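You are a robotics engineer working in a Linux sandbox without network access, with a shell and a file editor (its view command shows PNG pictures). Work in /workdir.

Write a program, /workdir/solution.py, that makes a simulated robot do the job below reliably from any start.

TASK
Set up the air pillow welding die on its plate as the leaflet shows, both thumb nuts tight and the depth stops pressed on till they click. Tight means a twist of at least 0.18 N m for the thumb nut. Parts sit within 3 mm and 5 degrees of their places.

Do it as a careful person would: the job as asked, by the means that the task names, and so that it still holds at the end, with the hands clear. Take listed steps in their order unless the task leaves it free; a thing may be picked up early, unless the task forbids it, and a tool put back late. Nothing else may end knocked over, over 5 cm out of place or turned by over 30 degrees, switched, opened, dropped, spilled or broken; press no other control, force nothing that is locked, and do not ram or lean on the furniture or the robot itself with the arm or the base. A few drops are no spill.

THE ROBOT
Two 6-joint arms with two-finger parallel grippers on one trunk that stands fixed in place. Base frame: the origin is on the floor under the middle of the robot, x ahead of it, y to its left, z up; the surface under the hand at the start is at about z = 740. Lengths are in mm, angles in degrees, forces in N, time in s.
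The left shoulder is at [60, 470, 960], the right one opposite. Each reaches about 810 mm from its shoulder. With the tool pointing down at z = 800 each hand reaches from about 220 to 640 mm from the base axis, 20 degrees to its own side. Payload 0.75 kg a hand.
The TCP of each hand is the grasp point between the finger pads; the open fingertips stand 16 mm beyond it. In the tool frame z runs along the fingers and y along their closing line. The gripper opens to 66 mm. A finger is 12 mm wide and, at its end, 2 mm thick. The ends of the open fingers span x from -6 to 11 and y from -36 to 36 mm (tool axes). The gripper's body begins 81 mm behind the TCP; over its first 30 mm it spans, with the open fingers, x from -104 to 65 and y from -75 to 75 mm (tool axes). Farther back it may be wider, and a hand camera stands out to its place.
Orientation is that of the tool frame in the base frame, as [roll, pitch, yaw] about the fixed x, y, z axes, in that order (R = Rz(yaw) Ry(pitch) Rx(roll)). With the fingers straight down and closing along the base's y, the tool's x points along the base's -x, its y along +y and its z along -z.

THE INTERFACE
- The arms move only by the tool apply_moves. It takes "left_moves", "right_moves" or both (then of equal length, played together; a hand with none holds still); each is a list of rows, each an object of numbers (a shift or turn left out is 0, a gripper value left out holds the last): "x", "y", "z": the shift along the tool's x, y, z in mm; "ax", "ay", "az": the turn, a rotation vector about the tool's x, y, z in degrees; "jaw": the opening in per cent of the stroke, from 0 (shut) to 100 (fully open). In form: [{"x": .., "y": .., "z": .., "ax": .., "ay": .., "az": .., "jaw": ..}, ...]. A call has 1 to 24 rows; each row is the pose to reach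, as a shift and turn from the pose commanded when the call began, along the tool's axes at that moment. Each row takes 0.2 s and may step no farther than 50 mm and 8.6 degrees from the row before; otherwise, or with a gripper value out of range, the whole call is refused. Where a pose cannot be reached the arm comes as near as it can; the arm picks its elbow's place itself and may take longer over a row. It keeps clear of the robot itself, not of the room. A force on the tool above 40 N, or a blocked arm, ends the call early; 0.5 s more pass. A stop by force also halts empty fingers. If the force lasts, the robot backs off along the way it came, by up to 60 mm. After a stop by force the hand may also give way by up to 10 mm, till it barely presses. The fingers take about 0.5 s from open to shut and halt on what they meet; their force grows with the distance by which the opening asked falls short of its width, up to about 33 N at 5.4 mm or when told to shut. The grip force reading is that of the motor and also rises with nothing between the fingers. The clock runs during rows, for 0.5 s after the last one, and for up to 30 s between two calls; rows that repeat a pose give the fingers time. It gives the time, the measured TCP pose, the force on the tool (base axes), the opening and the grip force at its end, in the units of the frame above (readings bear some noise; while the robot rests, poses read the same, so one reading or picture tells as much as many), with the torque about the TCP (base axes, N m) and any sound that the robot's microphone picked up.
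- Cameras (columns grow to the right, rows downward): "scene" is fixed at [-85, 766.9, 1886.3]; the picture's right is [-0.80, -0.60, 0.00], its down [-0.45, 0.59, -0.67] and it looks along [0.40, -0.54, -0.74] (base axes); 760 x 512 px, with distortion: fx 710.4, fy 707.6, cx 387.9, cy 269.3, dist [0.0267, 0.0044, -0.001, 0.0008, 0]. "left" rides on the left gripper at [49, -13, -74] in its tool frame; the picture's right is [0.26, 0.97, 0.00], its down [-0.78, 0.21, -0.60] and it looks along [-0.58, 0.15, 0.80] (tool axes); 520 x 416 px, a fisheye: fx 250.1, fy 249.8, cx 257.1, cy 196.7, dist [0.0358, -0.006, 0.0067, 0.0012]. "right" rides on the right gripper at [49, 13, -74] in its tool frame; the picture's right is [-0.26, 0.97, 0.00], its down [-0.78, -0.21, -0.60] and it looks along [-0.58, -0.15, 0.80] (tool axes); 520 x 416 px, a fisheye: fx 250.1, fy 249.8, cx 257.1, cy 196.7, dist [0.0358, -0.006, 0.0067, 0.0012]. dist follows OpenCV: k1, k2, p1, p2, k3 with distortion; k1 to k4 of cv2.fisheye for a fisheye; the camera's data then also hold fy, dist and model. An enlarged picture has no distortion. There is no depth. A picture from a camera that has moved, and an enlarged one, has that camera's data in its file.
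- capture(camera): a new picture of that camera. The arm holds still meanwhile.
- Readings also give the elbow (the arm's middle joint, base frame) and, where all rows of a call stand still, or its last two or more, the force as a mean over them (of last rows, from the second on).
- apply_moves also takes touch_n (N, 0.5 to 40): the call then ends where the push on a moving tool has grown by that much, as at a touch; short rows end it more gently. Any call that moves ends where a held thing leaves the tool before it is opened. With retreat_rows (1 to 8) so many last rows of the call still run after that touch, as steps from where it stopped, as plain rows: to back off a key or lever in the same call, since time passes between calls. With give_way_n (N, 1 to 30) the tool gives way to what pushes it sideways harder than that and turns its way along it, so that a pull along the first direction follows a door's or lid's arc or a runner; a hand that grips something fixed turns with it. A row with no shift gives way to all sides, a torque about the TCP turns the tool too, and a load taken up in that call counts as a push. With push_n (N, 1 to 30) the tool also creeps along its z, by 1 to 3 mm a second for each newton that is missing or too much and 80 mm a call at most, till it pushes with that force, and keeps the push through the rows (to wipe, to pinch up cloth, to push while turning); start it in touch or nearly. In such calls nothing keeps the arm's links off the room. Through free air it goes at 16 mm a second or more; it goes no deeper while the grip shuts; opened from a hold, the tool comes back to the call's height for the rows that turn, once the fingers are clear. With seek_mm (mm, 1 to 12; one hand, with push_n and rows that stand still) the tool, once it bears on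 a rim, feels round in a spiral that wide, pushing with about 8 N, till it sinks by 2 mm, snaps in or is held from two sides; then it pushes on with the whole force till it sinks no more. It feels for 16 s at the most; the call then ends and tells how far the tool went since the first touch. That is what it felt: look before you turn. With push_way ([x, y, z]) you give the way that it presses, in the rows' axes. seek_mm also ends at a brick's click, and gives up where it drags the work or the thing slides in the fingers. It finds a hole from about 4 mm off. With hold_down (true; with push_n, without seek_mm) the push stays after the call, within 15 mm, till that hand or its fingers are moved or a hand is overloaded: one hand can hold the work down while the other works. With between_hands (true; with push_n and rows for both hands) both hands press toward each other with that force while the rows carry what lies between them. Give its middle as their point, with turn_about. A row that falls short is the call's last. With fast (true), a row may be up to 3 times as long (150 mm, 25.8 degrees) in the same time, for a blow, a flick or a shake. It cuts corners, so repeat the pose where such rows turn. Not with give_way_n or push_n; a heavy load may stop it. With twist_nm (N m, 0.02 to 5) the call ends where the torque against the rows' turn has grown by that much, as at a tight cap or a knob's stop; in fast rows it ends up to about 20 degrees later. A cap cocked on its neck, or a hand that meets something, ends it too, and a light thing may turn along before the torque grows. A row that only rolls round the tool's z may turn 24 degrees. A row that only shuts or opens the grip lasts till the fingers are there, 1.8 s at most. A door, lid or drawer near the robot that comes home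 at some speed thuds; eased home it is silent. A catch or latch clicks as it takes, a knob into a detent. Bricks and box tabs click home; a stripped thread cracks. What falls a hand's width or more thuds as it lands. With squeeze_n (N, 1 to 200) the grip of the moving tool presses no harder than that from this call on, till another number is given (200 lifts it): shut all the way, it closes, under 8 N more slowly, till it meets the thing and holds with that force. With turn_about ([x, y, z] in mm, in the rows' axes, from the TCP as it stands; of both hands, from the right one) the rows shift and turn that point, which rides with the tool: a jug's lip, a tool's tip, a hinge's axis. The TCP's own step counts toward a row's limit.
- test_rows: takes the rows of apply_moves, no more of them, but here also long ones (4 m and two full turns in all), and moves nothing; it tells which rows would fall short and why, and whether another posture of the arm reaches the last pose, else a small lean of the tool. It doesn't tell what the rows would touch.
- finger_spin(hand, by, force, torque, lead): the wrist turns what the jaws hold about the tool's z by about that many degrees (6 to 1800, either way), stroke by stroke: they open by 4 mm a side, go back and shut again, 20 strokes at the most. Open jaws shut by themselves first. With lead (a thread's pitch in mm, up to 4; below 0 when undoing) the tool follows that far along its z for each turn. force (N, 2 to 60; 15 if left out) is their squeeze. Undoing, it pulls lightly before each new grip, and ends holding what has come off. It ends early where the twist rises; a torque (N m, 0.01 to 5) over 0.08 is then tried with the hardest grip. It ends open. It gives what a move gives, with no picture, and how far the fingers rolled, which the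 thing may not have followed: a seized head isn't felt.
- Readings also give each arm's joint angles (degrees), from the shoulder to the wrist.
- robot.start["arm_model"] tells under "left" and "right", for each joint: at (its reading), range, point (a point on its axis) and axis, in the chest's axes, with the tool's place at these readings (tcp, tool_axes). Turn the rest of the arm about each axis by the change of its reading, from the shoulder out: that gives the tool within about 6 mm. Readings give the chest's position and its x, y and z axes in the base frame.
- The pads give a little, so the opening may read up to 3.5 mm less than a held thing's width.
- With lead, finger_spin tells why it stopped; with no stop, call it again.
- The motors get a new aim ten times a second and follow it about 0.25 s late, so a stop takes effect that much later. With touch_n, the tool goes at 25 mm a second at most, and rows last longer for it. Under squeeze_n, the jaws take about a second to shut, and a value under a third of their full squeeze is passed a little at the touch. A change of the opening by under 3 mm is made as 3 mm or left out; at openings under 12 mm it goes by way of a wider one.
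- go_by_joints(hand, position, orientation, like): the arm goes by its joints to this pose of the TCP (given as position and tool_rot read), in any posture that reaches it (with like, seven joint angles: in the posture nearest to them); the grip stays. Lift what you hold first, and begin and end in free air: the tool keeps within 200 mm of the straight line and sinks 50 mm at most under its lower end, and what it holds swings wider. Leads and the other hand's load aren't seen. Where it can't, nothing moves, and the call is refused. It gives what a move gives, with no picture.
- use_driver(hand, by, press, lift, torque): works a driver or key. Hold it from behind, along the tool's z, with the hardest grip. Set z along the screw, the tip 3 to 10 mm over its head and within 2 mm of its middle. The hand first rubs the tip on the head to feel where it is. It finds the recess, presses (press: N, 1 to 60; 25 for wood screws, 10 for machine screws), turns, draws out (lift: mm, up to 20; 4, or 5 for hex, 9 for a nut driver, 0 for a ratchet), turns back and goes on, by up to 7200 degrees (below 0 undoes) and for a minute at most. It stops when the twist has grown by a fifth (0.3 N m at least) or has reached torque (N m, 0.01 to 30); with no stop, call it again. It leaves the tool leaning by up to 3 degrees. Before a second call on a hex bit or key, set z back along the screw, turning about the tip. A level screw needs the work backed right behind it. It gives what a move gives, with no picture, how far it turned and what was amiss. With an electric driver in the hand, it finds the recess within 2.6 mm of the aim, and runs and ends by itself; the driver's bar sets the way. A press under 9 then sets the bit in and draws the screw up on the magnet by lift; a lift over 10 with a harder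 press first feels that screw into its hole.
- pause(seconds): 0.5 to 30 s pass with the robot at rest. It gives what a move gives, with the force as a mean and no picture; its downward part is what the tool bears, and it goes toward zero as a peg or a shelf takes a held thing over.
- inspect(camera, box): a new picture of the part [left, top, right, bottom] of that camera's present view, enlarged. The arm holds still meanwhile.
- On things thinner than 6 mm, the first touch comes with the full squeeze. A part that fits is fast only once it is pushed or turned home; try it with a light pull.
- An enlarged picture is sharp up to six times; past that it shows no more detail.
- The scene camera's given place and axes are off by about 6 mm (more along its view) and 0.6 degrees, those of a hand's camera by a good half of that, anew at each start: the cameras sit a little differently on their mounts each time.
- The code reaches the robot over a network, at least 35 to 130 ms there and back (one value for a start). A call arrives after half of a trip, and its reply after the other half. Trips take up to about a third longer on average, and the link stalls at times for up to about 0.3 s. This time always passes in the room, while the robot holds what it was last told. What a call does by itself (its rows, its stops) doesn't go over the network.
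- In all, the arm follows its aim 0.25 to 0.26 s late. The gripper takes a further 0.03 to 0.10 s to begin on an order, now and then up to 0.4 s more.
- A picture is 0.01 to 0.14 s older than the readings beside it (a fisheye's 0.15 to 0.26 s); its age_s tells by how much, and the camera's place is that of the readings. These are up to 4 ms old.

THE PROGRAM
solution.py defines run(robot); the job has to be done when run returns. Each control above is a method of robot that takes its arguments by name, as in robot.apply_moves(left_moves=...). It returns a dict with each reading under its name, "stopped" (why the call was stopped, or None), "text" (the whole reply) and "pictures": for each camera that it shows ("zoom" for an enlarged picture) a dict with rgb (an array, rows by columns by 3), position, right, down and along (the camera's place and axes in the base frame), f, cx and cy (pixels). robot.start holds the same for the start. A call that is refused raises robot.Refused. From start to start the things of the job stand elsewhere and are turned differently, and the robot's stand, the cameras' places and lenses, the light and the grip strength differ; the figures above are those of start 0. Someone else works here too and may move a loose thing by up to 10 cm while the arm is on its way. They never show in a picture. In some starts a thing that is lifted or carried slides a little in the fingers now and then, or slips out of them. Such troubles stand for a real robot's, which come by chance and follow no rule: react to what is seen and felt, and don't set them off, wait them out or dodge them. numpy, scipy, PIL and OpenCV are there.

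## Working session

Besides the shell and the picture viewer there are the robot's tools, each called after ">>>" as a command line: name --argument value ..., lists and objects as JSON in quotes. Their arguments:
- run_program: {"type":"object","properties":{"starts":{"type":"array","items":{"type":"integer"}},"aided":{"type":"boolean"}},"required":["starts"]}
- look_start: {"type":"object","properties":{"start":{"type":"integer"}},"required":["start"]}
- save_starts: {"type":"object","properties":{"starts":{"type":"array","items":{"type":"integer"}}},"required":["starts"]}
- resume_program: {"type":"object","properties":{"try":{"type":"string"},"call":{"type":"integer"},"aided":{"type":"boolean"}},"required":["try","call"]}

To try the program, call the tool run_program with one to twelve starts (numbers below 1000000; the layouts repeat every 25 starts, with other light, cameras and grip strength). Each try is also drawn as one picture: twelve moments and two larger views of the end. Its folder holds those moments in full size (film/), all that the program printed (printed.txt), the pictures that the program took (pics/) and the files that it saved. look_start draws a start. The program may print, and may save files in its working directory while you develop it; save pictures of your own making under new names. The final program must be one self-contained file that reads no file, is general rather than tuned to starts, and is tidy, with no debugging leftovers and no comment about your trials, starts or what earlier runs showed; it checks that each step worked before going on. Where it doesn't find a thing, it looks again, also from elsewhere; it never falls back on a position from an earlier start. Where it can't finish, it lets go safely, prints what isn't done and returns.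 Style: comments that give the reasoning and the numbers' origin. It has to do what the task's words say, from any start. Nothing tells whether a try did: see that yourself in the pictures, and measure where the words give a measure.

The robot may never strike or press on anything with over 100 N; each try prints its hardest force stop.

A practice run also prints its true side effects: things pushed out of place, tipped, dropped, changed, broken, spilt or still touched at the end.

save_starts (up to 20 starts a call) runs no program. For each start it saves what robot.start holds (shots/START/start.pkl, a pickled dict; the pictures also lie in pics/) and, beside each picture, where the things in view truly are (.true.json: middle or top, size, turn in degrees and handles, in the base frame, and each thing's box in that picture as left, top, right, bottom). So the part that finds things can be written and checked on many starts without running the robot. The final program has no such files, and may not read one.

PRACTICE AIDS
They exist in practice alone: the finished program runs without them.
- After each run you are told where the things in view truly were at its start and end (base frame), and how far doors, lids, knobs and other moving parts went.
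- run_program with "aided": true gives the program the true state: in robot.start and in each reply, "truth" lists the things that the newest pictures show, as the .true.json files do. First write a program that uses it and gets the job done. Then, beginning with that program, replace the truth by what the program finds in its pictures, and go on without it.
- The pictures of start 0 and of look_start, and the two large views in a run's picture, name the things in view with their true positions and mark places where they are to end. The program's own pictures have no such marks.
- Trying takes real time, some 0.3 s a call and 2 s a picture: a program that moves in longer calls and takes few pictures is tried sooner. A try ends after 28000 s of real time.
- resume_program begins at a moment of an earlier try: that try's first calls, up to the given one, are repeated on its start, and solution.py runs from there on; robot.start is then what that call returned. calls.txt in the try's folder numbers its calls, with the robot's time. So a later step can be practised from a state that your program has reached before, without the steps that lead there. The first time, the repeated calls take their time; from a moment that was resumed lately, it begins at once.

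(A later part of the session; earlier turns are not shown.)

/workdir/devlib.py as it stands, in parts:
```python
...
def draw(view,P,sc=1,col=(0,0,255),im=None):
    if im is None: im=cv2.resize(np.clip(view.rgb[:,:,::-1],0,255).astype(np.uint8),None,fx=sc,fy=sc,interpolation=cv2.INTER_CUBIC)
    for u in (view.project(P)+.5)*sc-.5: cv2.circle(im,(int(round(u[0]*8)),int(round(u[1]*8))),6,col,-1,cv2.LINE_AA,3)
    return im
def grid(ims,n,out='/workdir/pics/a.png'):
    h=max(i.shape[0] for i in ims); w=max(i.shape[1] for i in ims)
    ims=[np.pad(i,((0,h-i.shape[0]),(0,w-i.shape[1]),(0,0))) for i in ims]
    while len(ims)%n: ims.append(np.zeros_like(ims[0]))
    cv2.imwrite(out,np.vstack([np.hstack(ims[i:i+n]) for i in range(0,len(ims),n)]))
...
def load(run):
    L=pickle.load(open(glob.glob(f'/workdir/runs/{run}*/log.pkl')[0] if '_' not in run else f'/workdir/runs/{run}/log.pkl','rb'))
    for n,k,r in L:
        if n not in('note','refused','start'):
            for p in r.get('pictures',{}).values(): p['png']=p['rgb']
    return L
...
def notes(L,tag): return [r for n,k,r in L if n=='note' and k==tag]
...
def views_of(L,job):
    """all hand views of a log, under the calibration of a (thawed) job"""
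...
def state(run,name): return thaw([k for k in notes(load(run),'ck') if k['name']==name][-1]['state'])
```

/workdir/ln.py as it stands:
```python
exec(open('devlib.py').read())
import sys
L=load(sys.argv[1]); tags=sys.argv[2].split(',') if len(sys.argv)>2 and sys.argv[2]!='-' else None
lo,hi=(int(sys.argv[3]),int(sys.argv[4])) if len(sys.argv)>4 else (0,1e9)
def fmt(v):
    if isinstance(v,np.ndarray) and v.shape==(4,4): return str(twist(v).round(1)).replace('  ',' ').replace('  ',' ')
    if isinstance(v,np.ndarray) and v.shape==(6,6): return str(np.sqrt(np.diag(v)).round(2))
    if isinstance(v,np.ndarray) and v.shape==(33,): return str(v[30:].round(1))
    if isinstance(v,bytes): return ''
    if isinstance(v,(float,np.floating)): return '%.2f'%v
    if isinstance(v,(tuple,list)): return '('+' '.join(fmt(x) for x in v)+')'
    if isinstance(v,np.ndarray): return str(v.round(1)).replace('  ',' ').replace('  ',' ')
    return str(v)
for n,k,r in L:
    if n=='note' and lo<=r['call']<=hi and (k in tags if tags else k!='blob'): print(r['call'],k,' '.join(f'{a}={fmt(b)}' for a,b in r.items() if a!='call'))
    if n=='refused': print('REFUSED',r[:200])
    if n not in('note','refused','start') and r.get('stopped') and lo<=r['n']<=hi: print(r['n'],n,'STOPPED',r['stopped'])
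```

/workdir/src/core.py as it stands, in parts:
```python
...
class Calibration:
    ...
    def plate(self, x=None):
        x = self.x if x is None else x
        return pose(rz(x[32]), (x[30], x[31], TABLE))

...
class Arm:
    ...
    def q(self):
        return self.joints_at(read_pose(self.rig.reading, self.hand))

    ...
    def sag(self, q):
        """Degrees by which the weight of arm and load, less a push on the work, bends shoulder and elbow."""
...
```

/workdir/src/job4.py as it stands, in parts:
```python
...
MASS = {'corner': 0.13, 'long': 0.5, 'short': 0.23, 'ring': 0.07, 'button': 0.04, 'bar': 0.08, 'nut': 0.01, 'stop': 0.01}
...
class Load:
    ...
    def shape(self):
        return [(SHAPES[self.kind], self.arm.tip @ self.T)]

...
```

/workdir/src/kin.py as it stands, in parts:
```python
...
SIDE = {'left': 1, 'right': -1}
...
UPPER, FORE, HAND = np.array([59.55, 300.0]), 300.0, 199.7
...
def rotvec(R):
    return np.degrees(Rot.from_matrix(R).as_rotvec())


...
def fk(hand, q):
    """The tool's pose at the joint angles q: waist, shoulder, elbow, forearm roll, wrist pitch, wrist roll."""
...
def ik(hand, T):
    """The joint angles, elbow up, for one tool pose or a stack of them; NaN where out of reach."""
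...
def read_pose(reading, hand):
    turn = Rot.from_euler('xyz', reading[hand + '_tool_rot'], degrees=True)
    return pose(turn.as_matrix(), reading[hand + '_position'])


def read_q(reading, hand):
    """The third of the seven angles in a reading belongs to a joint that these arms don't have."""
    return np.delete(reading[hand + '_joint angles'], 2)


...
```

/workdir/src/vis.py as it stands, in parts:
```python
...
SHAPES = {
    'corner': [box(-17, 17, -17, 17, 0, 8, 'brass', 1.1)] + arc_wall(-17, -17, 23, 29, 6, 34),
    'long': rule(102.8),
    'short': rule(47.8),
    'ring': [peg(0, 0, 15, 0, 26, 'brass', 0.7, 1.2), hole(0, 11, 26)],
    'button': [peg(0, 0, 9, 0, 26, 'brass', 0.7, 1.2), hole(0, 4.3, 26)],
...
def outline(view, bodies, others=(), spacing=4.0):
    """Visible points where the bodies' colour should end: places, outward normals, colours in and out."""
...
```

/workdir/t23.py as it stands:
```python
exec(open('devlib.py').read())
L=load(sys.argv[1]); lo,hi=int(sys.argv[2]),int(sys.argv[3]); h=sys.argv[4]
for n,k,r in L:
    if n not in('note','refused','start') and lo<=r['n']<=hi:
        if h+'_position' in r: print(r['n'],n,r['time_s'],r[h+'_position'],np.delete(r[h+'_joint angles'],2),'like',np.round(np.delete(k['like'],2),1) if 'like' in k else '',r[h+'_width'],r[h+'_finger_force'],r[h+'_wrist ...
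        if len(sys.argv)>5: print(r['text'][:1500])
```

```bash
cd /workdir && cat > t27.py <<'EOF'
exec(open('devlib.py').read())
# joint friction statistics
def jac(hand,q):
    T=fk(hand,q); J=[]
    for e in np.eye(6):
        T2=fk(hand,q+0.01*e); J.append(np.r_[(T2[:3,3]-T[:3,3])/1000,np.radians(rotvec(T2[:3,:3]@T[:3,:3].T))]/np.radians(0.01))
    return np.array(J).T
rows=[]
for ri,run in enumerate(['029_start0','029_start3','029_start5','019_start1','020_start1']):
    L=load(run); prev={}; kind={'left':None,'right':None}; lastplan=None; contact=False
    calls=[(n,k,r) for n,k,r in L]
    last=None
    for i,(n,k,r) in enumerate(calls):
        if n=='note':
            if k=='plan': lastplan=r
            if k=='shut' and lastplan: kind[lastplan['hand']]=lastplan['kind']
            continue
        if n=='refused': continue
        if 'left_position' not in r: continue
        for h in SIDE:
            if kind[h] and (r[h+'_finger_force']<20): kind[h]=None
        if n=='go_by_joints' and last is not None and not r['stopped']:
            h=k['hand']; nx=calls[i+1] if i+1<len(calls) else None
            if nx and nx[0]=='pause':
                q0=ik(h,read_pose(last,h)); q1=ik(h,read_pose(nx[2],h)); aim=np.delete(k['like'],2)
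                F=np.r_[nx[2][h+'_wrist_force'],nx[2][h+'_moment']]
                tau=jac(h,q1).T@F
                if np.isfinite(q0).all() and np.isfinite(q1).all(): rows.append((ri,h=='left',MASS.get(kind[h],0),read_pose(nx[2],h)[2,3],*q1,*(q1-q0),*(q1-aim),*tau,r['n']))
        last=r
A=np.array(rows); np.save('fr.npy',A); print(A.shape)
EOF
python t27.py && cat > t28.py <<'EOF'
exec(open('devlib.py').read())
A=np.load('fr.npy'); ri,left,m,z=A[:,:4].T; q,dq,e,tau=A[:,4:10],A[:,10:16],A[:,16:22],A[:,22:28]
c=lambda a:np.cos(np.radians(a))
upper=UPPER[0]*c(q[:,1])+UPPER[1]*np.sin(np.radians(q[:,1])); fore=300*c(q[:,1]+q[:,2]-90); hand=100*c(q[:,1]+q[:,2]+q[:,4]-90)
for j in range(6):
    X=np.c_[tau[:,j],upper,fore,hand,np.ones(len(A))]
    w=np.linalg.lstsq(X,e[:,j],rcond=None)[0]; print(j,'deg/Nm',w[0].round(3),(w[1:4]*700).round(2),w[4].round(2),'res',(X@w-e[:,j]).std().round(3))
print()
for j in range(6):
  for r in range(5):
    for l in (0,1):
      s=(ri==r)&(left==l)&(abs(dq[:,j])>0.35)&(m<0.3)
      if s.sum()>8:
        up,dn=s&(dq[:,j]>0),s&(dq[:,j]<0)
        print(j,r,l,'up',np.percentile(tau[up,j],[20,50,80]),'dn',np.percentile(tau[dn,j],[20,50,80]),up.sum(),dn.sum())
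EOF
python t28.py
```

```text
(1369, 29)
0 deg/Nm 0.721 [-1.42  1.81 -0.45] -0.19 res 0.315
1 deg/Nm 0.273 [ 4.92 -3.78  0.08] 0.81 res 0.753
2 deg/Nm 0.141 [-1.09  3.01  1.31] -0.24 res 0.246
3 deg/Nm 0.767 [-0.38  0.48  1.58] -0.08 res 0.231
4 deg/Nm 0.036 [-1.63  1.21  4.15] 0.12 res 0.328
5 deg/Nm 2.126 [-0.7   0.67 -0.51] -0.02 res 0.244

0 0 0 up [-4.56 -1.95 -0.16] dn [-0.01  0.14  0.3 ] 22 6
0 0 1 up [-5.95 -1.47 -0.06] dn [-0.3  -0.11  0.2 ] 23 6
0 1 0 up [-3.4  -0.38 -0.08] dn [-0.11  0.02  0.38] 33 11
0 1 1 up [-5.11 -0.48  0.13] dn [-0.54  0.22  0.52] 32 13
0 2 0 up [-4.24 -3.53 -0.33] dn [-0.02  0.19  0.4 ] 14 2
0 2 1 up [-5.59 -1.62 -0.2 ] dn [-0.13  0.25  0.32] 22 8
1 0 0 up [-1.62 -0.99  0.77] dn [0.3  0.87 1.52] 31 34
1 0 1 up [-1.61 -0.63  1.18] dn [0.4  1.   1.97] 43 42
1 1 0 up [-1.08 -0.1   1.1 ] dn [0.5  0.99 1.7 ] 69 46
1 1 1 up [-1.2  -0.29  0.55] dn [0.72 1.   1.93] 91 56
1 2 0 up [-1.43 -1.07  0.21] dn [0.07 0.45 0.92] 20 29
1 2 1 up [-1.6  -0.98  0.72] dn [0.4  0.94 1.82] 38 30
1 3 0 up [-1.51 -0.86 -0.71] dn [0.72 1.47 2.56] 11 6
1 3 1 up [-1.47 -1.07 -0.44] dn [1.1  2.07 2.52] 15 8
1 4 0 up [-1.21  0.01  1.31] dn [1.09 1.67 2.86] 12 8
1 4 1 up [-1.47 -0.24  1.89] dn [0.45 1.92 2.34] 18 9
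2 0 0 up [-3.27 -2.63 -1.91] dn [2.68 2.9  3.43] 54 8
2 0 1 up [-3.59 -2.99 -1.63] dn [1.81 3.46 4.05] 66 21
2 1 0 up [-3.39 -2.66 -1.69] dn [1.53 2.74 3.71] 69 43
2 1 1 up [-3.22 -2.73 -1.37] dn [2.26 2.74 3.2 ] 82 43
2 2 0 up [-3.97 -3.09 -2.17] dn [2.19 2.83 3.25] 45 4
2 2 1 up [-3.85 -2.99 -2.28] dn [2.33 2.86 4.18] 60 15
2 3 0 up [-2.86 -1.1  -0.71] dn [1.44 2.06 2.42] 7 6
2 3 1 up [-2.44 -1.46 -0.88] dn [0.95 1.49 2.31] 7 7
2 4 0 up [-2.65 -2.54 -1.49] dn [2.52 3.3  3.84] 7 7
2 4 1 up [-3.13 -1.9  -0.56] dn [1.29 3.03 3.89] 8 11
3 0 0 up [-1.74  0.03  0.13] dn [-1.16 -0.17 -0.03] 19 23
3 0 1 up [-0.35  0.02  0.11] dn [-1.32 -0.14 -0.03] 18 18
3 1 0 up [-0.17  0.03  0.19] dn [-0.35 -0.14 -0.01] 34 44
3 1 1 up [-0.24  0.08  0.2 ] dn [-0.32 -0.13  0.02] 40 47
3 2 0 up [-1.49 -0.06  0.16] dn [-1.35 -0.36  0.03] 11 16
3 2 1 up [-0.6  -0.05  0.11] dn [-1.2  -0.16 -0.02] 25 19
3 3 0 up [0.04 0.14 0.21] dn [-0.2  -0.09  0.04] 4 6
3 3 1 up [-0.01  0.05  0.1 ] dn [-0.22 -0.11  0.03] 4 7
3 4 0 up [0.03 0.06 0.18] dn [-0.11  0.03  0.09] 5 6
3 4 1 up [-0.14 -0.05  0.07] dn [-0.3  -0.05 -0.03] 6 7
4 0 0 up [-0.02  1.54  1.98] dn [-2.33 -1.64 -0.24] 14 67
4 0 1 up [-0.16  1.67  2.47] dn [-2.9  -1.88 -0.04] 27 79
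4 1 0 up [-0.1   1.51  2.39] dn [-2.45 -1.1   0.8 ] 47 100
4 1 1 up [-0.05  1.74  2.09] dn [-2.33 -0.26  0.59] 55 120
4 2 0 up [-0.09  0.08  1.8 ] dn [-2.72 -1.48 -0.16] 9 53
4 2 1 up [-0.13  1.35  1.89] dn [-2.49 -1.54  0.06] 24 65
4 3 0 up [-0.09  0.07  1.6 ] dn [-1.64 -0.23 -0.12] 8 15
4 3 1 up [-0.28 -0.1   1.31] dn [-0.36 -0.1  -0.02] 9 18
4 4 0 up [-0.05  1.06  2.01] dn [-1.66 -0.22 -0.04] 8 11
4 4 1 up [-0.08  1.34  2.34] dn [-1.84 -0.08  0.57] 13 18
5 0 0 up [-0.23 -0.09 -0.03] dn [0.03 0.05 0.07] 37 13
5 0 1 up [-0.1  -0.01  0.11] dn [0.06 0.09 0.12] 38 21
5 1 0 up [-0.3  -0.07 -0.04] dn [0.03 0.05 0.08] 58 24
5 1 1 up [-0.07 -0.02  0.08] dn [0.03 0.05 0.08] 71 43
5 2 0 up [-0.41 -0.22 -0.05] dn [0.04 0.06 0.09] 32 8
5 2 1 up [-0.09 -0.04  0.13] dn [0.05 0.08 0.09] 39 18
5 3 0 up [-0.09 -0.08 -0.07] dn [0.04 0.07 0.1 ] 5 6
5 3 1 up [-0.09 -0.04 -0.03] dn [0.01 0.02 0.04] 8 6
5 4 0 up [-0.07 -0.07 -0.04] dn [0.   0.04 0.05] 9 7
5 4 1 up [-0.09 -0.07 -0.05] dn [0.02 0.04 0.07] 7 9
```

```bash
cd /workdir && cat > t28.py <<'EOF'
exec(open('devlib.py').read())
A=np.load('fr.npy'); A=A[(A[:,-1]>290)|(A[:,0]>2)]; ri,left,m,z=A[:,:4].T; q,dq,e,tau=A[:,4:10],A[:,10:16],A[:,16:22],A[:,22:28]
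c=lambda a:np.cos(np.radians(a))
upper=UPPER[0]*c(q[:,1])+UPPER[1]*np.sin(np.radians(q[:,1])); fore=300*c(q[:,1]+q[:,2]-90); hand=100*c(q[:,1]+q[:,2]+q[:,4]-90)
el=(1.3+1.5*m)*fore+(1+3.2*m)*hand; sag=np.zeros_like(q); sag[:,1]=((2.2+1.5*m)*upper+el)/700; sag[:,2]=el/700
r_=e-sag
for j in range(6):
  for name,ms in (('light',m<0.1),('mid',(m>0.1)&(m<0.3)),('heavy',m>0.3)):
    out=f'{j} {name:6s}'
    for lo,hi in ((0.1,0.4),(0.4,1.2),(1.2,99)):
      s=ms&(abs(dq[:,j])>lo)&(abs(dq[:,j])<hi)
      up,dn=s&(dq[:,j]>0),s&(dq[:,j]<0)
      f=lambda s: str(np.percentile(r_[s,j],[15,50,85]).round(2)) if s.sum()>3 else '-'
      out+=f' |{lo} up {f(up)} dn {f(dn)}'
    print(out)
for j in (1,2):
  for r in range(5):
    for l in (0,1):
      s=(ri==r)&(left==l)&(abs(dq[:,j])>0.35)&(m<0.3)
      up,dn=s&(dq[:,j]>0),s&(dq[:,j]<0)
      f=lambda s: str(np.percentile(r_[s,j],[15,50,85]).round(2)) if s.sum()>3 else '-'
      print(j,r,l,f(up),f(dn),up.sum(),dn.sum())
EOF
python t28.py
```

```text
0 light  |0.1 up [-0.32 -0.24 -0.15] dn [0.18 0.24 0.34] |0.4 up - dn [0.15 0.19 0.23] |1.2 up [-0.26 -0.08  0.18] dn -
0 mid    |0.1 up [-0.34 -0.27 -0.18] dn [0.19 0.33 0.56] |0.4 up [-0.35 -0.25 -0.17] dn [0.18 0.27 0.33] |1.2 up [-0.29 -0.19 -0.05] dn [0.09 0.17 0.26]
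0 heavy  |0.1 up [-0.42 -0.27 -0.16] dn [0.14 0.27 0.39] |0.4 up [-0.23 -0.15 -0.05] dn [0.15 0.23 0.29] |1.2 up [-0.24 -0.13 -0.05] dn [0.03 0.16 0.29]
1 light  |0.1 up [-0.98 -0.77 -0.62] dn [0.56 0.72 0.95] |0.4 up [-0.93 -0.76 -0.6 ] dn [0.83 0.94 1.12] |1.2 up [-0.96 -0.75 -0.57] dn [0.61 0.77 0.86]
1 mid    |0.1 up [-0.93 -0.75 -0.65] dn [0.6  0.77 1.01] |0.4 up [-0.89 -0.75 -0.61] dn [0.57 0.7  0.85] |1.2 up [-0.99 -0.81 -0.63] dn [0.55 0.73 0.89]
1 heavy  |0.1 up [-1.26 -1.08 -0.78] dn [0.7  1.03 1.16] |0.4 up [-1.05 -0.93 -0.79] dn [0.94 1.09 1.26] |1.2 up [-1.1  -0.91 -0.79] dn [1.04 1.19 1.29]
2 light  |0.1 up [-0.43 -0.3  -0.17] dn [0.14 0.33 0.45] |0.4 up [-0.41 -0.18  0.02] dn [0.04 0.21 0.62] |1.2 up [-0.7  -0.43 -0.25] dn [0.29 0.42 0.68]
2 mid    |0.1 up [-0.51 -0.32 -0.21] dn [0.26 0.33 0.43] |0.4 up [-0.55 -0.43 -0.26] dn [-0.05  0.2   0.41] |1.2 up [-0.61 -0.45 -0.28] dn [0.26 0.42 0.61]
2 heavy  |0.1 up [-0.6  -0.38 -0.15] dn [0.13 0.24 0.58] |0.4 up [-0.68 -0.29 -0.02] dn [-0.14  0.18  0.68] |1.2 up [-0.7  -0.48 -0.28] dn [0.2  0.43 0.7 ]
3 light  |0.1 up [-0.15 -0.01  0.11] dn [-0.16 -0.01  0.15] |0.4 up [-0.22 -0.03  0.25] dn [-0.21 -0.03  0.22] |1.2 up [-0.07  0.06  0.19] dn [-0.08  0.06  0.47]
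3 mid    |0.1 up [-0.32 -0.13  0.02] dn [-0.24  0.03  0.18] |0.4 up [-0.32 -0.01  0.14] dn [-0.26 -0.08  0.12] |1.2 up [-0.47 -0.25  0.01] dn [-0.17  0.1   0.26]
3 heavy  |0.1 up [-0.24 -0.05  0.03] dn [-0.12 -0.02  0.14] |0.4 up [-0.36 -0.11  0.07] dn [-0.15  0.03  0.24] |1.2 up [-0.33 -0.19 -0.02] dn [0.03 0.19 0.41]
4 light  |0.1 up [-0.26 -0.06  0.08] dn [0.02 0.2  0.49] |0.4 up [-0.1   0.13  0.28] dn [-0.17  0.02  0.26] |1.2 up [-0.21 -0.    0.22] dn [-0.22  0.08  0.33]
4 mid    |0.1 up [-0.2  -0.01  0.08] dn [-0.07  0.1   0.26] |0.4 up [-0.22  0.03  0.21] dn [-0.11  0.11  0.33] |1.2 up [-0.38 -0.05  0.11] dn [-0.17  0.07  0.37]
4 heavy  |0.1 up [-0.16  0.04  0.47] dn [0.06 0.23 0.52] |0.4 up [-0.21  0.14  0.41] dn [-0.08  0.17  0.46] |1.2 up [-0.28 -0.05  0.18] dn [-0.08  0.18  0.48]
5 light  |0.1 up [-0.39 -0.16  0.09] dn [0.04 0.17 0.35] |0.4 up [-0.33 -0.06  0.18] dn [-0.04  0.16  0.34] |1.2 up [-0.61 -0.36  0.04] dn [-0.06  0.26  0.4 ]
5 mid    |0.1 up [-0.51 -0.19 -0.06] dn [0.06 0.22 0.32] |0.4 up [-0.38 -0.09  0.22] dn [-0.07  0.2   0.43] |1.2 up [-0.43 -0.27  0.  ] dn [0.13 0.32 0.55]
5 heavy  |0.1 up [-0.43 -0.24 -0.1 ] dn [0.09 0.25 0.38] |0.4 up [-0.47 -0.15  0.04] dn [0.01 0.17 0.36] |1.2 up [-0.54 -0.32 -0.16] dn [0.08 0.31 0.45]
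1 0 0 [-0.91 -0.75 -0.63] [0.67 0.73 0.83] 29 11
1 0 1 [-0.93 -0.82 -0.6 ] [0.62 0.85 0.97] 38 18
1 1 0 [-0.96 -0.77 -0.63] [0.71 0.83 0.94] 67 22
1 1 1 [-1.   -0.76 -0.62] [0.63 0.75 1.  ] 89 34
1 2 0 [-0.87 -0.74 -0.6 ] [0.56 0.61 0.79] 14 4
1 2 1 [-1.01 -0.7  -0.53] [0.24 0.61 0.8 ] 36 13
1 3 0 [-0.89 -0.72 -0.59] [0.59 0.65 0.68] 11 6
1 3 1 [-0.92 -0.76 -0.61] [0.7  0.77 0.83] 15 8
1 4 0 [-0.84 -0.78 -0.72] [0.7  0.76 0.89] 12 8
1 4 1 [-0.9  -0.81 -0.58] [0.68 0.84 1.02] 18 9
2 0 0 [-0.59 -0.4  -0.32] [0.3  0.52 0.59] 16 8
2 0 1 [-0.63 -0.39 -0.2 ] [0.08 0.5  0.78] 25 20
2 1 0 [-0.55 -0.38 -0.11] [0.07 0.33 0.49] 32 42
2 1 1 [-0.55 -0.41 -0.14] [0.27 0.44 0.67] 42 42
2 2 0 [-0.55 -0.43 -0.35] [0.29 0.44 0.57] 7 4
2 2 1 [-0.53 -0.36 -0.22] [0.23 0.4  0.61] 20 15
2 3 0 [-0.61 -0.51 -0.46] [0.29 0.35 0.5 ] 7 6
2 3 1 [-0.73 -0.34 -0.19] [0.19 0.24 0.38] 7 7
2 4 0 [-0.55 -0.42 -0.29] [0.15 0.26 0.58] 7 7
2 4 1 [-0.52 -0.37 -0.06] [0.18 0.3  0.55] 8 11
```

```bash
cd /workdir && python ln.py 029_start0 plan,shut,load,lined,lower,trouble,seat,spot 440 800 | cut -c1-170 | grep -v "^REF" | awk '{ if ($2=="lower") {sub(/force=.*/,"")} print }' | head -90; python t23.py 029_start0 680 692 left | cut -c1-200
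```

```text
440 lined d=[-0.7 0.3 0.4 0.1 0.2 0.1]
442 lower p=[-3. -1.1 9.2 -5.4 5.9 0.1] high=1.36 
444 lower p=[ 0.6 -0.4 7.2 -5.8 5.5 0.3] high=-0.64 
446 lower p=[ 0.2 -0.2 3.1 -2.2 2. 0.3] high=-1.14 
448 lower p=[-0.1 0.1 0.4 -0. 0.1 0.2] high=1.44 
456 seat kind=corner error=[-0.3 0.4 2. 2.6 1.5 -0.9] share=0.56 count=144
456 plan kind=long cost=0.64 hand=left tilt=-8 relay=False
460 spot kind=long T0=[527.1 218.2 740.8 -0. -0.1 -5.9] T=[527.2 218.4 740.7 -0.1 -0.1 -6.3] share=0.98 count=189
469 shut width=5.70 held=[ -2.1 0. 13.2 -0. 171.7 -0.1] tip=[ 527.4 219.1 754.3 -9.2 -171.7 -0.5]
471 load kind=long d=[-0. 0.1 -0. 1.1 -0. 0.5] share=0.69 count=171 cov=[1.5  0.13 0.59 0.42 0.73 0.16] width=5.70
480 load kind=long d=[-0. 0.1 4.3 1.3 0.1 -0.1] share=0.80 count=247 cov=[0.5  0.19 1.73 0.17 1.35 0.25] width=5.70
482 lined d=[-0.2 0.3 -0.5 -0.1 -0.2 -0.2]
484 lower p=[-1.9 0.5 37. 0.3 2.5 -0.1] high=2.97 
486 lower p=[-2.4 -0.4 33.4 0.2 2.5 -0. ] high=-0.63 
488 lower p=[ 0.9 -1.1 32.5 -0.5 2.7 -0. ] high=-1.48 
490 lower p=[ 0.9 0.4 20.5 -0.3 0.4 -0. ] high=-5.51 
492 lower p=[ 0.2 1.5 17.6 6. 0.1 -0.1] high=-2.27 
494 lower p=[ 0.6 1.5 14.3 12.1 -0.1 -0.1] high=0.63 
496 lower p=[ 0.9 1.9 12.1 12.1 -0.2 0. ] high=5.46 
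498 lower p=[ 1.3 2.2 12.2 12. -0.2 0. ] high=5.51 
503 load kind=long d=[ 0. 0. 4.4 1.4 0.2 -0.2] share=0.88 count=269 cov=[0.5  0.19 1.73 0.15 1.29 0.24] width=5.70
507 lined d=[ 0.3 -0.3 0.4 -0.1 -0.1 0.2]
509 lower p=[-2.4 -0.3 34.8 0.2 2.3 0. ] high=0.85 
511 lower p=[-0. -2.7 29.9 -0.5 3. 0.2] high=-4.12 
513 lower p=[ 0.2 -2.5 20.3 -0.5 0.7 -0. ] high=-5.70 
515 lower p=[-0.8 0.7 17.2 5.7 0.4 -0.1] high=-2.66 
517 lower p=[ 0.6 2.4 13.5 11.8 -0.2 0.1] high=-0.13 
519 lower p=[ 0.8 3.8 12.5 12.4 -0.2 0.1] high=5.81 
521 lower p=[ 0.9 3.9 12.4 12.4 -0.3 0. ] high=5.73 
526 load kind=long d=[ 0. 0.1 4.2 1.3 -0.1 -0.1] share=0.80 count=247 cov=[0.5  0.19 1.73 0.16 1.39 0.26] width=5.70
528 lined d=[ 0.1 0.1 -1. -0. 0. -0. ]
530 lower p=[-2.7 -0.1 34.9 0. 2.5 -0.1] high=0.86 
532 lower p=[ 0.2 -0.9 31.4 -0.3 2.9 -0.1] high=-2.63 
534 lower p=[-0.1 -0.9 20.8 -0.2 0.5 -0.2] high=-5.16 
536 lower p=[-1.4 2.4 16.6 5.9 0.3 -0.3] high=-3.26 
538 lower p=[ 0.5 1.3 13.8 11.8 0.1 0.2] high=0.11 
540 lower p=[ 1.1 3.6 12.3 12.5 -0.3 -0. ] high=5.62 
542 lower p=[ 1.2 3.5 12.3 12.1 -0.4 -0. ] high=5.63 
547 load kind=long d=[ 0. 0.1 3.9 1.1 -0.5 -0.2] share=0.80 count=248 cov=[0.5  0.19 1.74 0.19 1.2  0.22] width=5.70
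549 lined d=[ 0. -0.2 0.1 0.1 0.1 -0.1]
551 lower p=[-3. 0.3 35.4 0.1 2.2 -0.1] high=1.41 
553 lower p=[-0.4 -1.7 29.5 -0.2 3.2 -0.1] high=-4.51 
555 lower p=[-0. -1.1 20.5 -0.4 0.6 -0.1] high=-5.47 
557 lower p=[-0.9 0.4 17.1 5.5 0.5 -0.3] high=-2.73 
559 lower p=[ 0.6 1.4 14. 12.1 0. -0.3] high=0.32 
561 lower p=[ 1.2 3.2 11.8 12.4 -0.4 0.1] high=5.13 
563 lower p=[ 1.3 3. 11.8 12.2 -0.4 0.2] high=5.18 
564 trouble e=a long does not go in tips=([ 432. -0.4 800.4 -122.6 124.3 -24.3] [ 276.5 -480.9 960.6 -0.2 180.  0.2])
570 lower p=[ 0.1 0.4 5.3 0.2 0. -0.1] high=-0.67 
572 lower p=[ 0.1 0.5 5.1 0.2 0. -0.1] high=5.63 
574 lower p=[ 0.2 0.5 5. 0.2 -0.1 -0.1] high=5.53 
616 plan kind=long cost=0.55 hand=left tilt=-8 relay=False
620 spot kind=long T0=[340.8 299.2 740.3 0. -0. -45.1] T=[341.5 299. 740.1 0.1 -0.1 -45.3] share=0.99 count=135
627 shut width=5.70 held=[ -2. 0. 13.6 -0.5 172.2 0. ] tip=[ 340.9 298.9 753.6 -66.3 -159.5 -4.8]
629 load kind=long d=[-0. 0.1 -0.1 0.5 -0.1 0.4] share=0.62 count=136 cov=[1.5  0.17 0.59 0.54 0.7  0.17] width=5.70
637 load kind=long d=[-0. 0.1 0.9 -0.2 -0.6 0.2] share=0.75 count=157 cov=[0.5  0.24 2.26 0.86 1.34 0.3 ] width=5.70
649 lined d=[ 0.9 -0.5 -0.2 -0.1 -0.2 0.1]
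651 lower p=[-2.7 1.3 37.4 0.3 2.4 -0.1] high=3.38 
653 lower p=[-3.1 0.7 35.5 0.2 2.5 -0.1] high=1.46 
655 lower p=[-0.2 -0.9 31.6 -0.6 2.8 -0. ] high=-2.39 
657 lower p=[-0.1 0.4 20.5 -0.4 0.6 -0.1] high=-5.54 
659 lower p=[-0.4 1.9 17.7 6.1 0.1 -0.2] high=-2.09 
661 lower p=[-0.1 1.5 13.1 12. 0.1 0.1] high=-0.53 
663 lower p=[-1.1 2.9 7.8 11.9 0. 0.2] high=1.17 
665 lower p=[-0.1 -0.1 6.6 11.9 -0.1 0.3] high=-0.02 
667 lower p=[-1.6 0. 4.4 4.9 0. 0.1] high=0.71 
669 lower p=[-1.1 0.3 1. -0. 0.2 0. ] high=1.96 
677 seat kind=long error=[ 0. -0.2 3.3 -2.3 0.3 0. ] share=0.56 count=235
677 plan kind=long cost=0.31 hand=left tilt=0 relay=False
680 spot kind=long T0=[571.5 273.5 739.4 -0. -0. -4.9] T=[572. 274. 739.2 -0. 0. -5. ] share=0.98 count=128
687 shut width=5.70 held=[ 0.5 0. 15. -0.1 -179.9 0.1] tip=[571.9 274.3 753.9 8. 179.7 0.1]
689 load kind=long d=[ 0. 0.2 -0. 0.3 0.1 0.1] share=0.62 count=135 cov=[1.5  0.17 0.59 0.55 0.71 0.18] width=5.70
690 trouble e=a long has slipped out of the fingers tips=([574. 273. 813. 7.9 179.1 -0.3] [ 276.9 -480.4 960.4 0.1 180.  0.4])
730 plan kind=long cost=0.31 hand=left tilt=0 relay=False
734 spot kind=long T0=[574.4 267.8 739.9 -0. -0. -6.1] T=[574.6 268.4 739.8 -0.2 -0. -6.4] share=0.99 count=181
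749 shut width=5.70 held=[ -0.2 0. 14.4 -0.2 -179.9 0.2] tip=[574.6 268.2 754.2 10.5 179.5 -0.5]
751 load kind=long d=[-0. 0.1 -0.1 0.4 0. 0.4] share=0.52 count=116 cov=[1.5  0.17 0.59 0.55 0.73 0.2 ] width=5.70
759 load kind=long d=[-0. -0.2 0.4 -0.5 -0.4 -0.1] share=0.86 count=176 cov=[0.5  0.23 2.2  0.88 1.   0.21] width=5.70
765 lined d=[-0.1 0. 0. 0. -0. 0. ]
767 lower p=[-3.5 -0.5 35.9 -0.3 2.7 -0.1] high=1.86 
769 lower p=[ 1. 1.4 31.7 0.2 2.6 -0.2] high=-2.30 
771 lower p=[ 1.3 1.3 26.7 -0. 0.2 -0.3] high=0.69 
773 lower p=[ 0.4 -0.8 16.7 -5.8 -0.3 -0.2] high=-3.12 
775 lower p=[ -0.9 -0.4 13.3 -11.6 0. -0.2] high=-0.37 
777 lower p=[ -0.1 -2.7 7.3 -12.3 0.2 0.1] high=0.68 
779 lower p=[ 0.5 0.4 6.8 -12. 0.2 0.2] high=0.10 
781 lower p=[ 1.1 0.6 5.4 -5.2 -0. 0.3] high=1.67 
783 lower p=[ 0.9 0.5 0.6 0.1 -0. 0.3] high=1.56 
791 seat kind=long error=[ 0. 0.1 3.3 -3. 0. 0. ] share=0.99 count=315
791 plan kind=short cost=13.31 hand=right tilt=32 relay=True
681 apply_moves 683.5 [572.5, 280.7, 824.6] [19.4 48.6 58.8  2.4 73.9 12.9] like  19.6 0.1 [12.5, -5.2, -2.9] [-0.01, 0.14, 0.03]  
682 go_by_joints 684.3 [572.6, 280.6, 794.6] [19.5 51.4 59.4  2.4 70.8 13. ] like [19.6 50.7 59.5  2.4 70.2 13.2] 19.6 0.1 [0.1, 0.8, 2.7] [0.01, 0.06, -0.02]  
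683 go_by_joints 685.1 [574.9, 279.6, 789.9] [19.5 51.9 59.5  2.4 69.7 13. ] like [19.7 51.2 59.7  2.4 69.2 13.3] 19.6 0.0 [2.6, 0.3, 3.0] [0.08, 0.05, -0.03]  
684 pause 686.2 [574.1, 279.9, 788.2] [19.5 51.9 59.7  2.4 69.5 13. ] like  19.6 0.0 [3.3, 0.0, 2.5] [0.11, 0.09, -0.07]  
685 go_by_joints 687.0 [573.9, 279.3, 772.0] [19.6 53.5 60.   2.4 67.7 13. ] like [19.8 53.  59.9  2.3 67.5 13.3] 19.6 0.1 [3.1, -0.4, 3.6] [0.0, 0.12, -0.06]  
686 pause 688.1 [573.8, 279.3, 771.5] [19.6 53.5 60.   2.4 67.7 13. ] like  19.6 0.1 [1.7, -0.9, 2.7] [-0.02, 0.06, -0.05]  
687 apply_moves 689.1 [573.3, 279.8, 771.2] [19.6 53.5 60.   2.3 67.7 13. ] like  5.7 33.1 [-2.6, 1.8, 3.1] [-0.09, 0.11, -0.08]  
690 go_by_joints 690.5 [575.0, 278.4, 830.3] [19.6 48.3 58.2  2.4 74.  13. ] like [19.5 46.1 56.9  2.4 74.4 13.2] 0.0 15.4 [-0.6, 1.1, -3.3] [0.03, -0.09, -0.04]  
691 apply_moves 691.8 [575.2, 278.4, 832.9] [19.6 48.1 58.1  2.4 74.3 13. ] like  30.0 0.0 [-1.7, 1.0, -4.9] [0.0, -0.11, 0.0]  
692 go_by_joints 692.6 [574.7, 278.5, 871.7] [19.5 45.7 55.   2.4 79.8 13. ] like [19.6 43.6 53.8  2.4 80.2 13. ] 30.0 0.1 [-0.3, 1.1, -4.5] [-0.01, -0.06, -0.08]  
```

```bash
cd /workdir && cat > t29.py <<'EOF'
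exec(open('devlib.py').read())
L=load('029_start0'); job=state('029_start0','p5'); V=views_of(L,job)
ims=[]
for v in V:
    if v.n in (790,791,688,689):
        if v.n>700: T=job.cal.plate()@job.places[5].seat
        else: T=[r for r in notes(L,'spot') if r['call']==680][0]['T']
        P,N,i,o=outline(v,[(SHAPES['long'],T)],v.fingers,spacing=9)
        sc=800/v.rgb.shape[0]
        ims.append(draw(v,P,sc))
grid(ims,2)
EOF
python t29.py
```

```text
(no output)
```

View /workdir/pics/a.png

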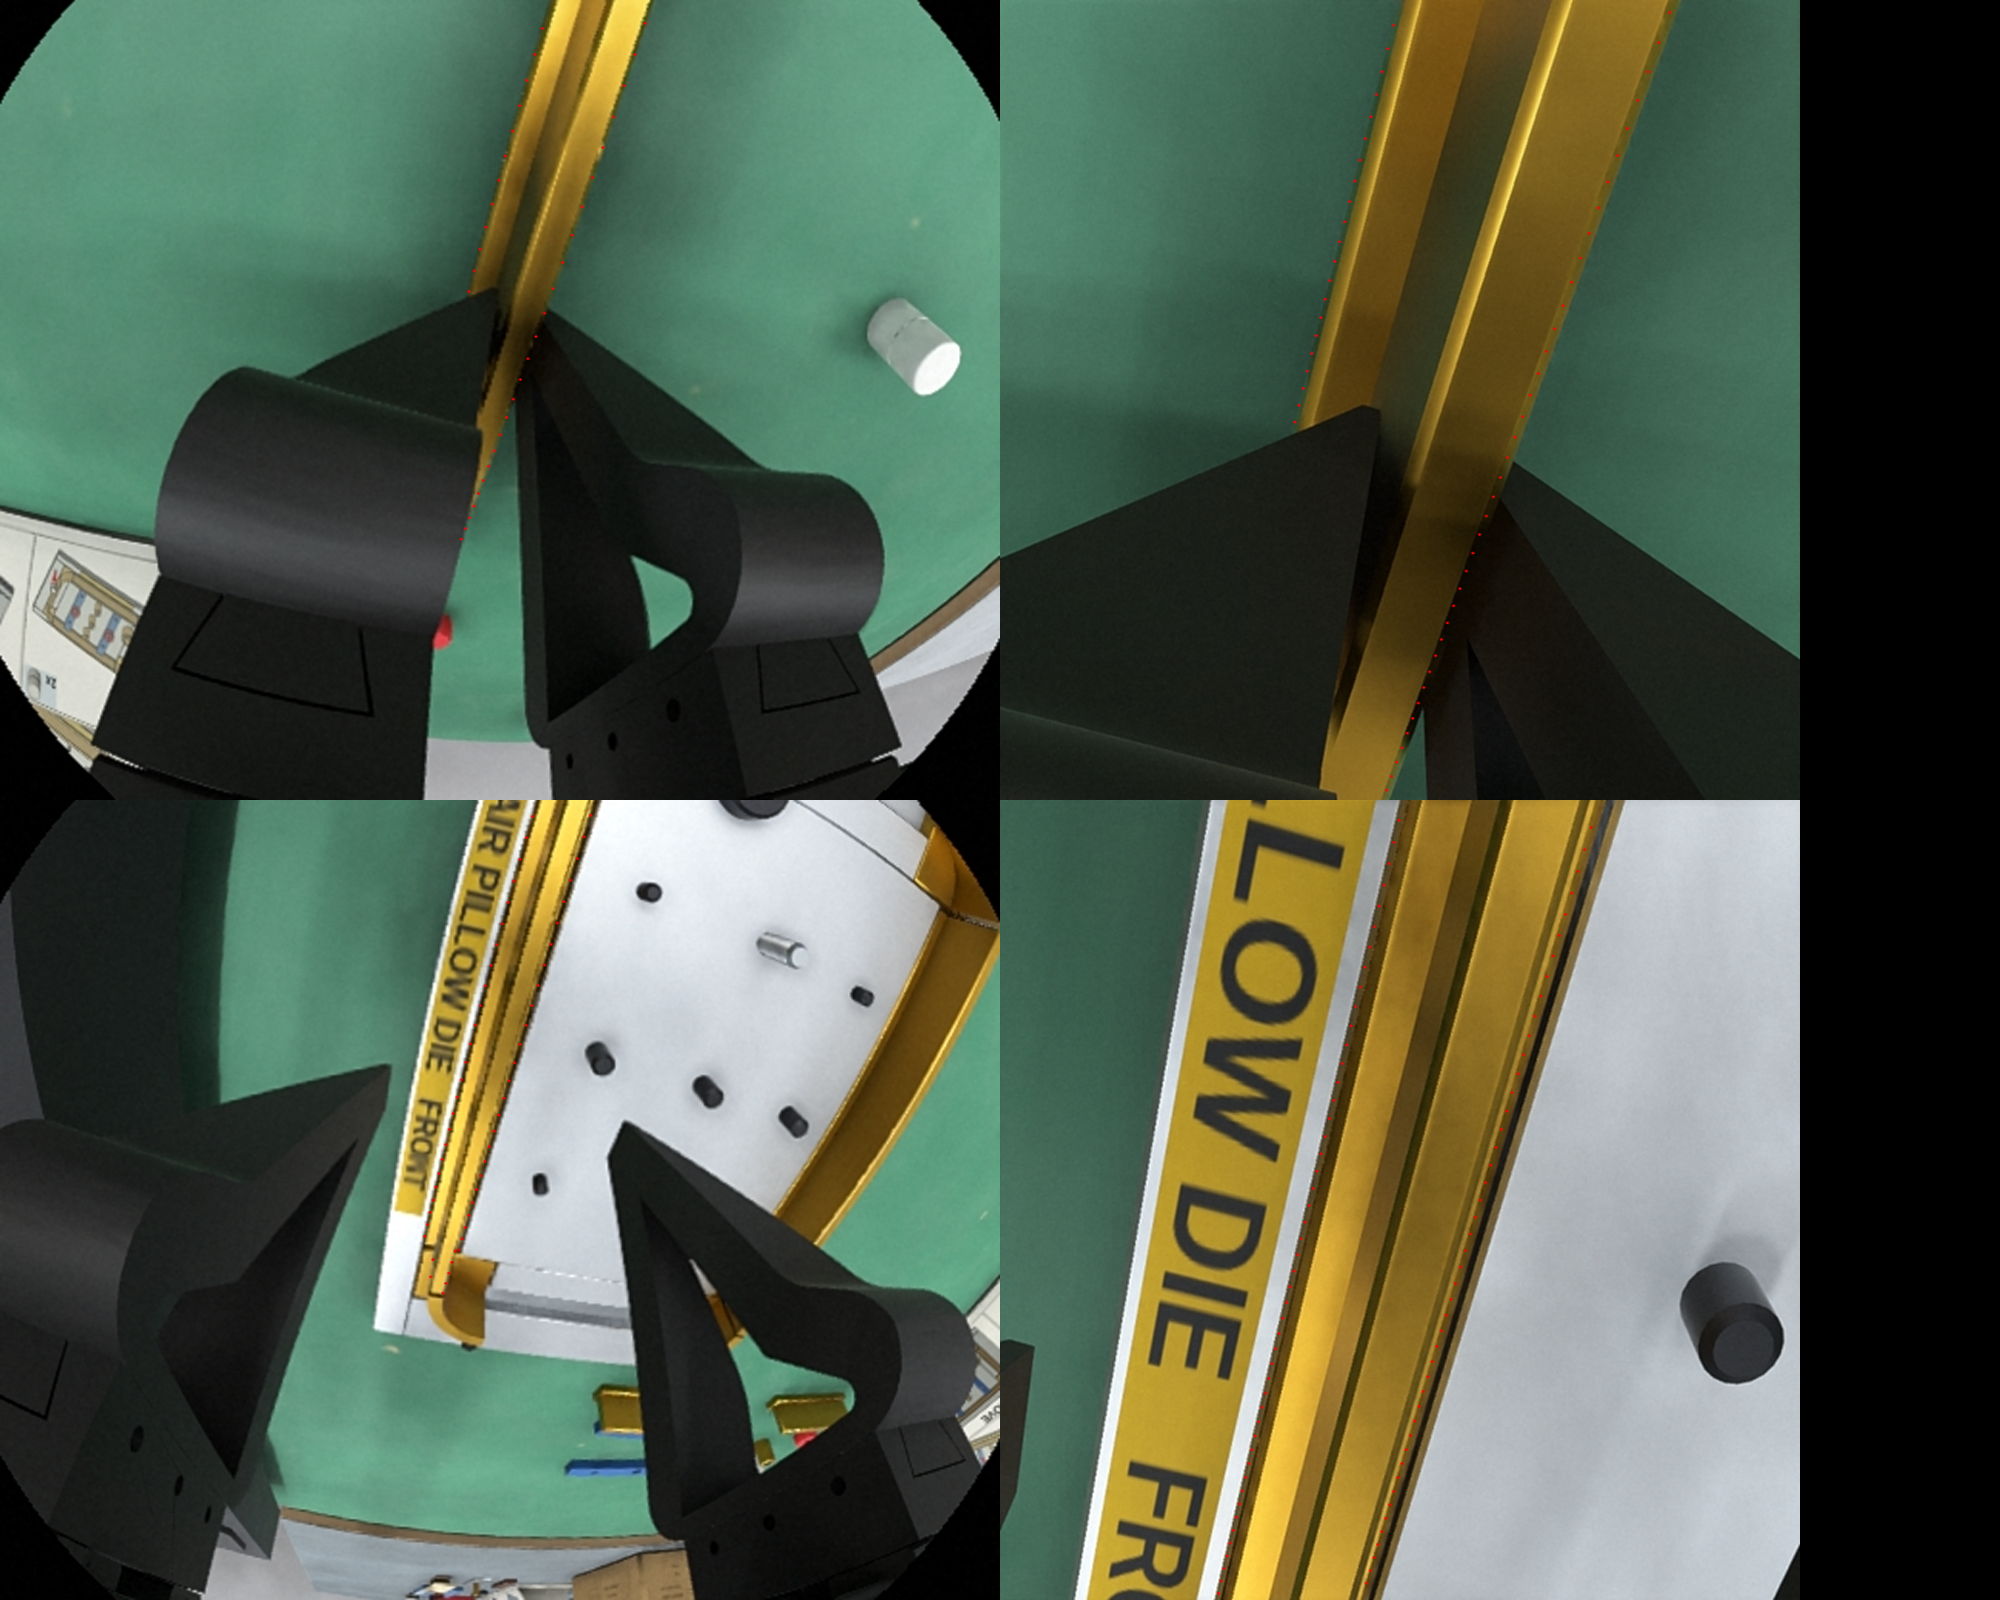

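```bash
cd /workdir && cat > t30.py <<'EOF'
exec(open('devlib.py').read())
for run in ['029_start0','029_start3','029_start5']:
    L=load(run)
    for i,(n,k,r) in enumerate(L):
        if n=='refused':
            last=[x for x in L[:i] if x[0] not in('note','refused') and 'left_position' in x[2]][-1][2]; h=k['hand']
            print(run,h,last[h+'_position'],read_q(last,h),'->',np.round(k['position']),np.round(np.delete(k['like'],2)))
    print({n:(sum(1 for x in L if x[0]==n), sum(1 for x in L if x[0]==n and x[2].get('pictures'))) for n in('apply_moves','go_by_joints','pause','capture','inspect')})
print([(j['range']) for j in L[0][2]['arm_model']['left']['joints']] if 'joints' in L[0][2]['arm_model']['left'] else L[0][2]['arm_model']['left'])
EOF
python t30.py; cat t11.py; python ln.py 029_start3 plan,trouble,seat,net,pressed,tighten | cut -c1-150
```

```text
029_start0 right [653.0, -328.0, 818.8] [ 11.5  58.2  41.8   6.3  72.1 145.7] -> [393.  12. 859.] [  57.   51.   48.   -6.   76. -103.]
{'apply_moves': (90, 0), 'go_by_joints': (469, 0), 'pause': (292, 0), 'capture': (131, 131), 'inspect': (41, 41)}
029_start3 left [246.4, 109.3, 817.9] [ 74.   21.7 114.7 -36.7  42.   99.9] -> [247. 110. 779.] [ 74.  27. 115. -42.  37. 106.]
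{'apply_moves': (222, 0), 'go_by_joints': (810, 0), 'pause': (509, 0), 'capture': (214, 214), 'inspect': (73, 73)}
029_start5 right [390.0, -222.9, 869.7] [ 48.1  11.1 121.5 -45.6  34.5 -93.8] -> [525. -10. 895.] [ 37.  55.  39.  29.  66. 121.]
{'apply_moves': (73, 0), 'go_by_joints': (663, 0), 'pause': (425, 0), 'capture': (174, 174), 'inspect': (42, 42)}
{'at': [31.52, 6.67, 0.0, 89.16, -0.03, 85.39, 31.3], 'range': [[-175.0, 175.0], [-104.0, 70.0], [0.0, 0.0], [2.0, 178.0], [-175.0, 175.0], [-105.0, 126.0], [-175.0, 175.0]], 'point': [[60.0, 470.0, -48.0], [60.0, 470.0, 0.0], [60.0, 470.0, 0.0], [140.1, 420.9, 291.0], [309.7, 316.8, 270.7], [394.5, 264.8, 260.6], [392.7, 266.0, 155.9]], 'axis': [[0.0, 0.0, -1.0], [0.5228, 0.8524, 0.0], [0.0, 0.0, 0.0], [0.5228, 0.8524, 0.0], [-0.848, 0.5201, 0.1015], [0.5229, 0.8524, 0.0005], [0.0178, -0.0115, 0.9998]], 'slides': [False, False, False, False, False, False, False], 'tcp': [391.1, 267.1, 60.9], 'tool_axes': [[-0.9999, 0.003, 0.017], [0.0032, 0.9999, 0.0114], [-0.017, 0.0115, -0.9998]]}
exec(open('devlib.py').read())
K={'corner rule':'corner','long rule':'long','short rule':'short','clamp bar':'bar','valve ring':'ring','quilting button':'button','thumb nut':'nut','depth stop':'stop'}
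b0=state('019_start1','p5')
for s in map(int,sys.argv[1:]) if len(sys.argv)>1 else range(20):
    class R: start=pickle.load(open(f'shots/{s}/start.pkl','rb'))
    b=Handler(R); b.cal.x[30:]=360,0,0; th={}
    for f in glob.glob(f'shots/{s}/pics/*.true.json'):
        for x in json.load(open(f))['things']:
            if x['name'] in K: th[tuple(x['centre'])]=Part(K[x['name']],pose(rz(x['yaw']+90*(x['name']=='clamp bar')),x['centre'][:2]+[740]))
    b.loose=list(th.values()); b.clutter=b0.clutter; G=Relief.grid(); b.free=(b.clutter<741)&(G[...,0]>270)&(G[...,0]<760)&(abs(G[...,1])<500)
    line=''; t=time.time()
    for pl in b.places:
        for rep in range(3):
            parts=[p for p in b.loose if p.kind==pl.kind]
            if not parts: break
            (cost,c,relay),part=min(((b.plan(p,pl),p) for p in parts),key=lambda c:c[0][0])
            if cost==np.inf: line+=' !!%s%s'%(pl.kind,twist(part.T)[[0,1,5]].round()); b.loose.remove(part); break
            line+=' %s:%s%d/%.1f'%(pl.kind[:2],c.hand[0],c.hold.tilt,cost)
            if relay: part.T=c.end; line+='>(%d,%d)'%tuple(c.end[:2,3])
            else: b.loose.remove(part); break
        pl.seat=pl.T
    print(s,line,'%.0fs'%(time.time()-t),flush=True)
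272 plan kind=corner cost=0.15 hand=left tilt=0 relay=False
276 trouble e=a corner is not where it was tips=([ 363.8 250.5 813.8 -143.7 -108.3 -0.1] [ 278.9 -479.9 960.6 -0.4 179.9 0.3])
316 plan kind=corner cost=0.15 hand=left tilt=0 relay=False
355 seat kind=corner error=[ 0.7 0.7 1.8 -1.1 -2. 0.3] share=0.64 count=133
355 plan kind=corner cost=0.09 hand=left tilt=0 relay=False
443 trouble e=a corner does not go in tips=([285.6 120.9 787.1 -67.3 165.1 -3.2] [ 276.6 -480. 960.2 0.3 179.8 0.1])
492 plan kind=corner cost=0.09 hand=left tilt=0 relay=False
569 seat kind=corner error=[ 0.2 -0.4 1.6 -2.8 -2. 0.6] share=0.46 count=115
569 plan kind=corner cost=0.10 hand=right tilt=0 relay=False
612 seat kind=corner error=[-0.6 0.6 2.3 1.9 1.4 0.4] share=0.77 count=196
612 plan kind=corner cost=0.16 hand=right tilt=0 relay=False
658 seat kind=corner error=[ 0.7 0.4 2.5 2.2 0.7 -0.7] share=0.73 count=165
658 plan kind=long cost=0.59 hand=left tilt=-8 relay=False
724 seat kind=long error=[-0. -0.6 2.7 -3.5 0.8 0. ] share=0.67 count=209
724 plan kind=long cost=0.27 hand=left tilt=0 relay=False
844 trouble e=a long does not go in tips=([282.1 -2.5 802.8 120.1 120.9 8.1] [ 276.8 -480.9 960.5 -0.7 -179.9 -0.1])
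895 plan kind=long cost=0.27 hand=left tilt=0 relay=False
1014 trouble e=a long does not go in tips=([282.8 -3. 801.4 120. 122.1 8.2] [ 276.7 -480.1 960.4 -0.1 179.7 0.3])
1065 plan kind=short cost=13.58 hand=right tilt=32 relay=True
1091 plan kind=short cost=5.98 hand=left tilt=-32 relay=False
1148 seat kind=short error=[-0.2 0.1 4.2 -2.6 -0. -0.1] share=0.95 count=308
1148 plan kind=short cost=0.28 hand=right tilt=0 relay=False
1197 seat kind=short error=[ 0.8 0. 4.4 1.1 -1.2 0.2] share=0.80 count=338
1197 plan kind=ring cost=0.50 hand=left tilt=0 relay=False
1238 seat kind=ring error=[ 0.5 0.6 0.8 -0.1 0.4 0.2] share=0.96 count=357
1238 plan kind=button cost=0.50 hand=left tilt=0 relay=False
1278 seat kind=button error=[ 0.4 0.5 0.2 -0.1 0.4 0. ] share=0.92 count=187
1278 plan kind=button cost=1.40 hand=right tilt=8 relay=False
1329 seat kind=button error=[ 0.5 -0.2 0.7 0.2 0.5 -0.3] share=0.99 count=200
1329 plan kind=button cost=7.74 hand=left tilt=44 relay=False
1373 seat kind=button error=[-1. -0.6 0.4 -0.4 0.9 -0.8] share=0.95 count=189
1373 plan kind=bar cost=1.62 hand=right tilt=8 relay=False
1422 seat kind=bar error=[ 0.5 0.7 0.4 -0.6 0.1 -0.1] share=0.98 count=384
1422 plan kind=bar cost=1.65 hand=right tilt=0 relay=False
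1476 seat kind=bar error=[ 0.5 -0.4 0.4 -0.5 0.3 -0.1] share=0.97 count=390
1476 plan kind=nut cost=7.80 hand=left tilt=38 relay=True
1503 plan kind=nut cost=0.50 hand=left tilt=0 relay=False
1566 apply_moves STOPPED stopped in row 14 (left hand): the torque grew by the amount asked; the commanded pose is now the measured one
1583 tighten friction=0.06 felt=(0.37 0.40 0.49 0.57 0.57 0.48 0.47) w=24.50
1585 net t=0.51
1589 seat kind=nut error=[ 0.6 -0.7 -0.7 -0.9 -0.6 -0.1] share=0.75 count=163
1589 plan kind=nut cost=4.54 hand=right tilt=16 relay=True
1616 plan kind=nut cost=0.53 hand=right tilt=0 relay=False
1693 apply_moves STOPPED stopped in row 12 (right hand): the torque grew by the amount asked; the commanded pose is now the measured one
1710 tighten friction=0.10 felt=(0.61 0.52 0.45 0.38 0.32 0.54 0.59) w=24.20
1712 net t=0.51
1716 seat kind=nut error=[ 0.3 0.6 -0.3 0.8 -0.6 -0.1] share=0.73 count=160
1716 plan kind=stop cost=1.49 hand=left tilt=16 relay=False
1764 pressed ok=False
1772 seat kind=stop error=[ 0.9 0.5 0.8 -0.1 0.2 0.1] share=1.00 count=56
1772 plan kind=stop cost=3.41 hand=right tilt=24 relay=False
1816 pressed ok=True
1824 seat kind=stop error=[ 0.6 0.5 0.5 -0.1 -0. 0. ] share=1.00 count=50
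REFUSED it found no way there; nothing moved
```

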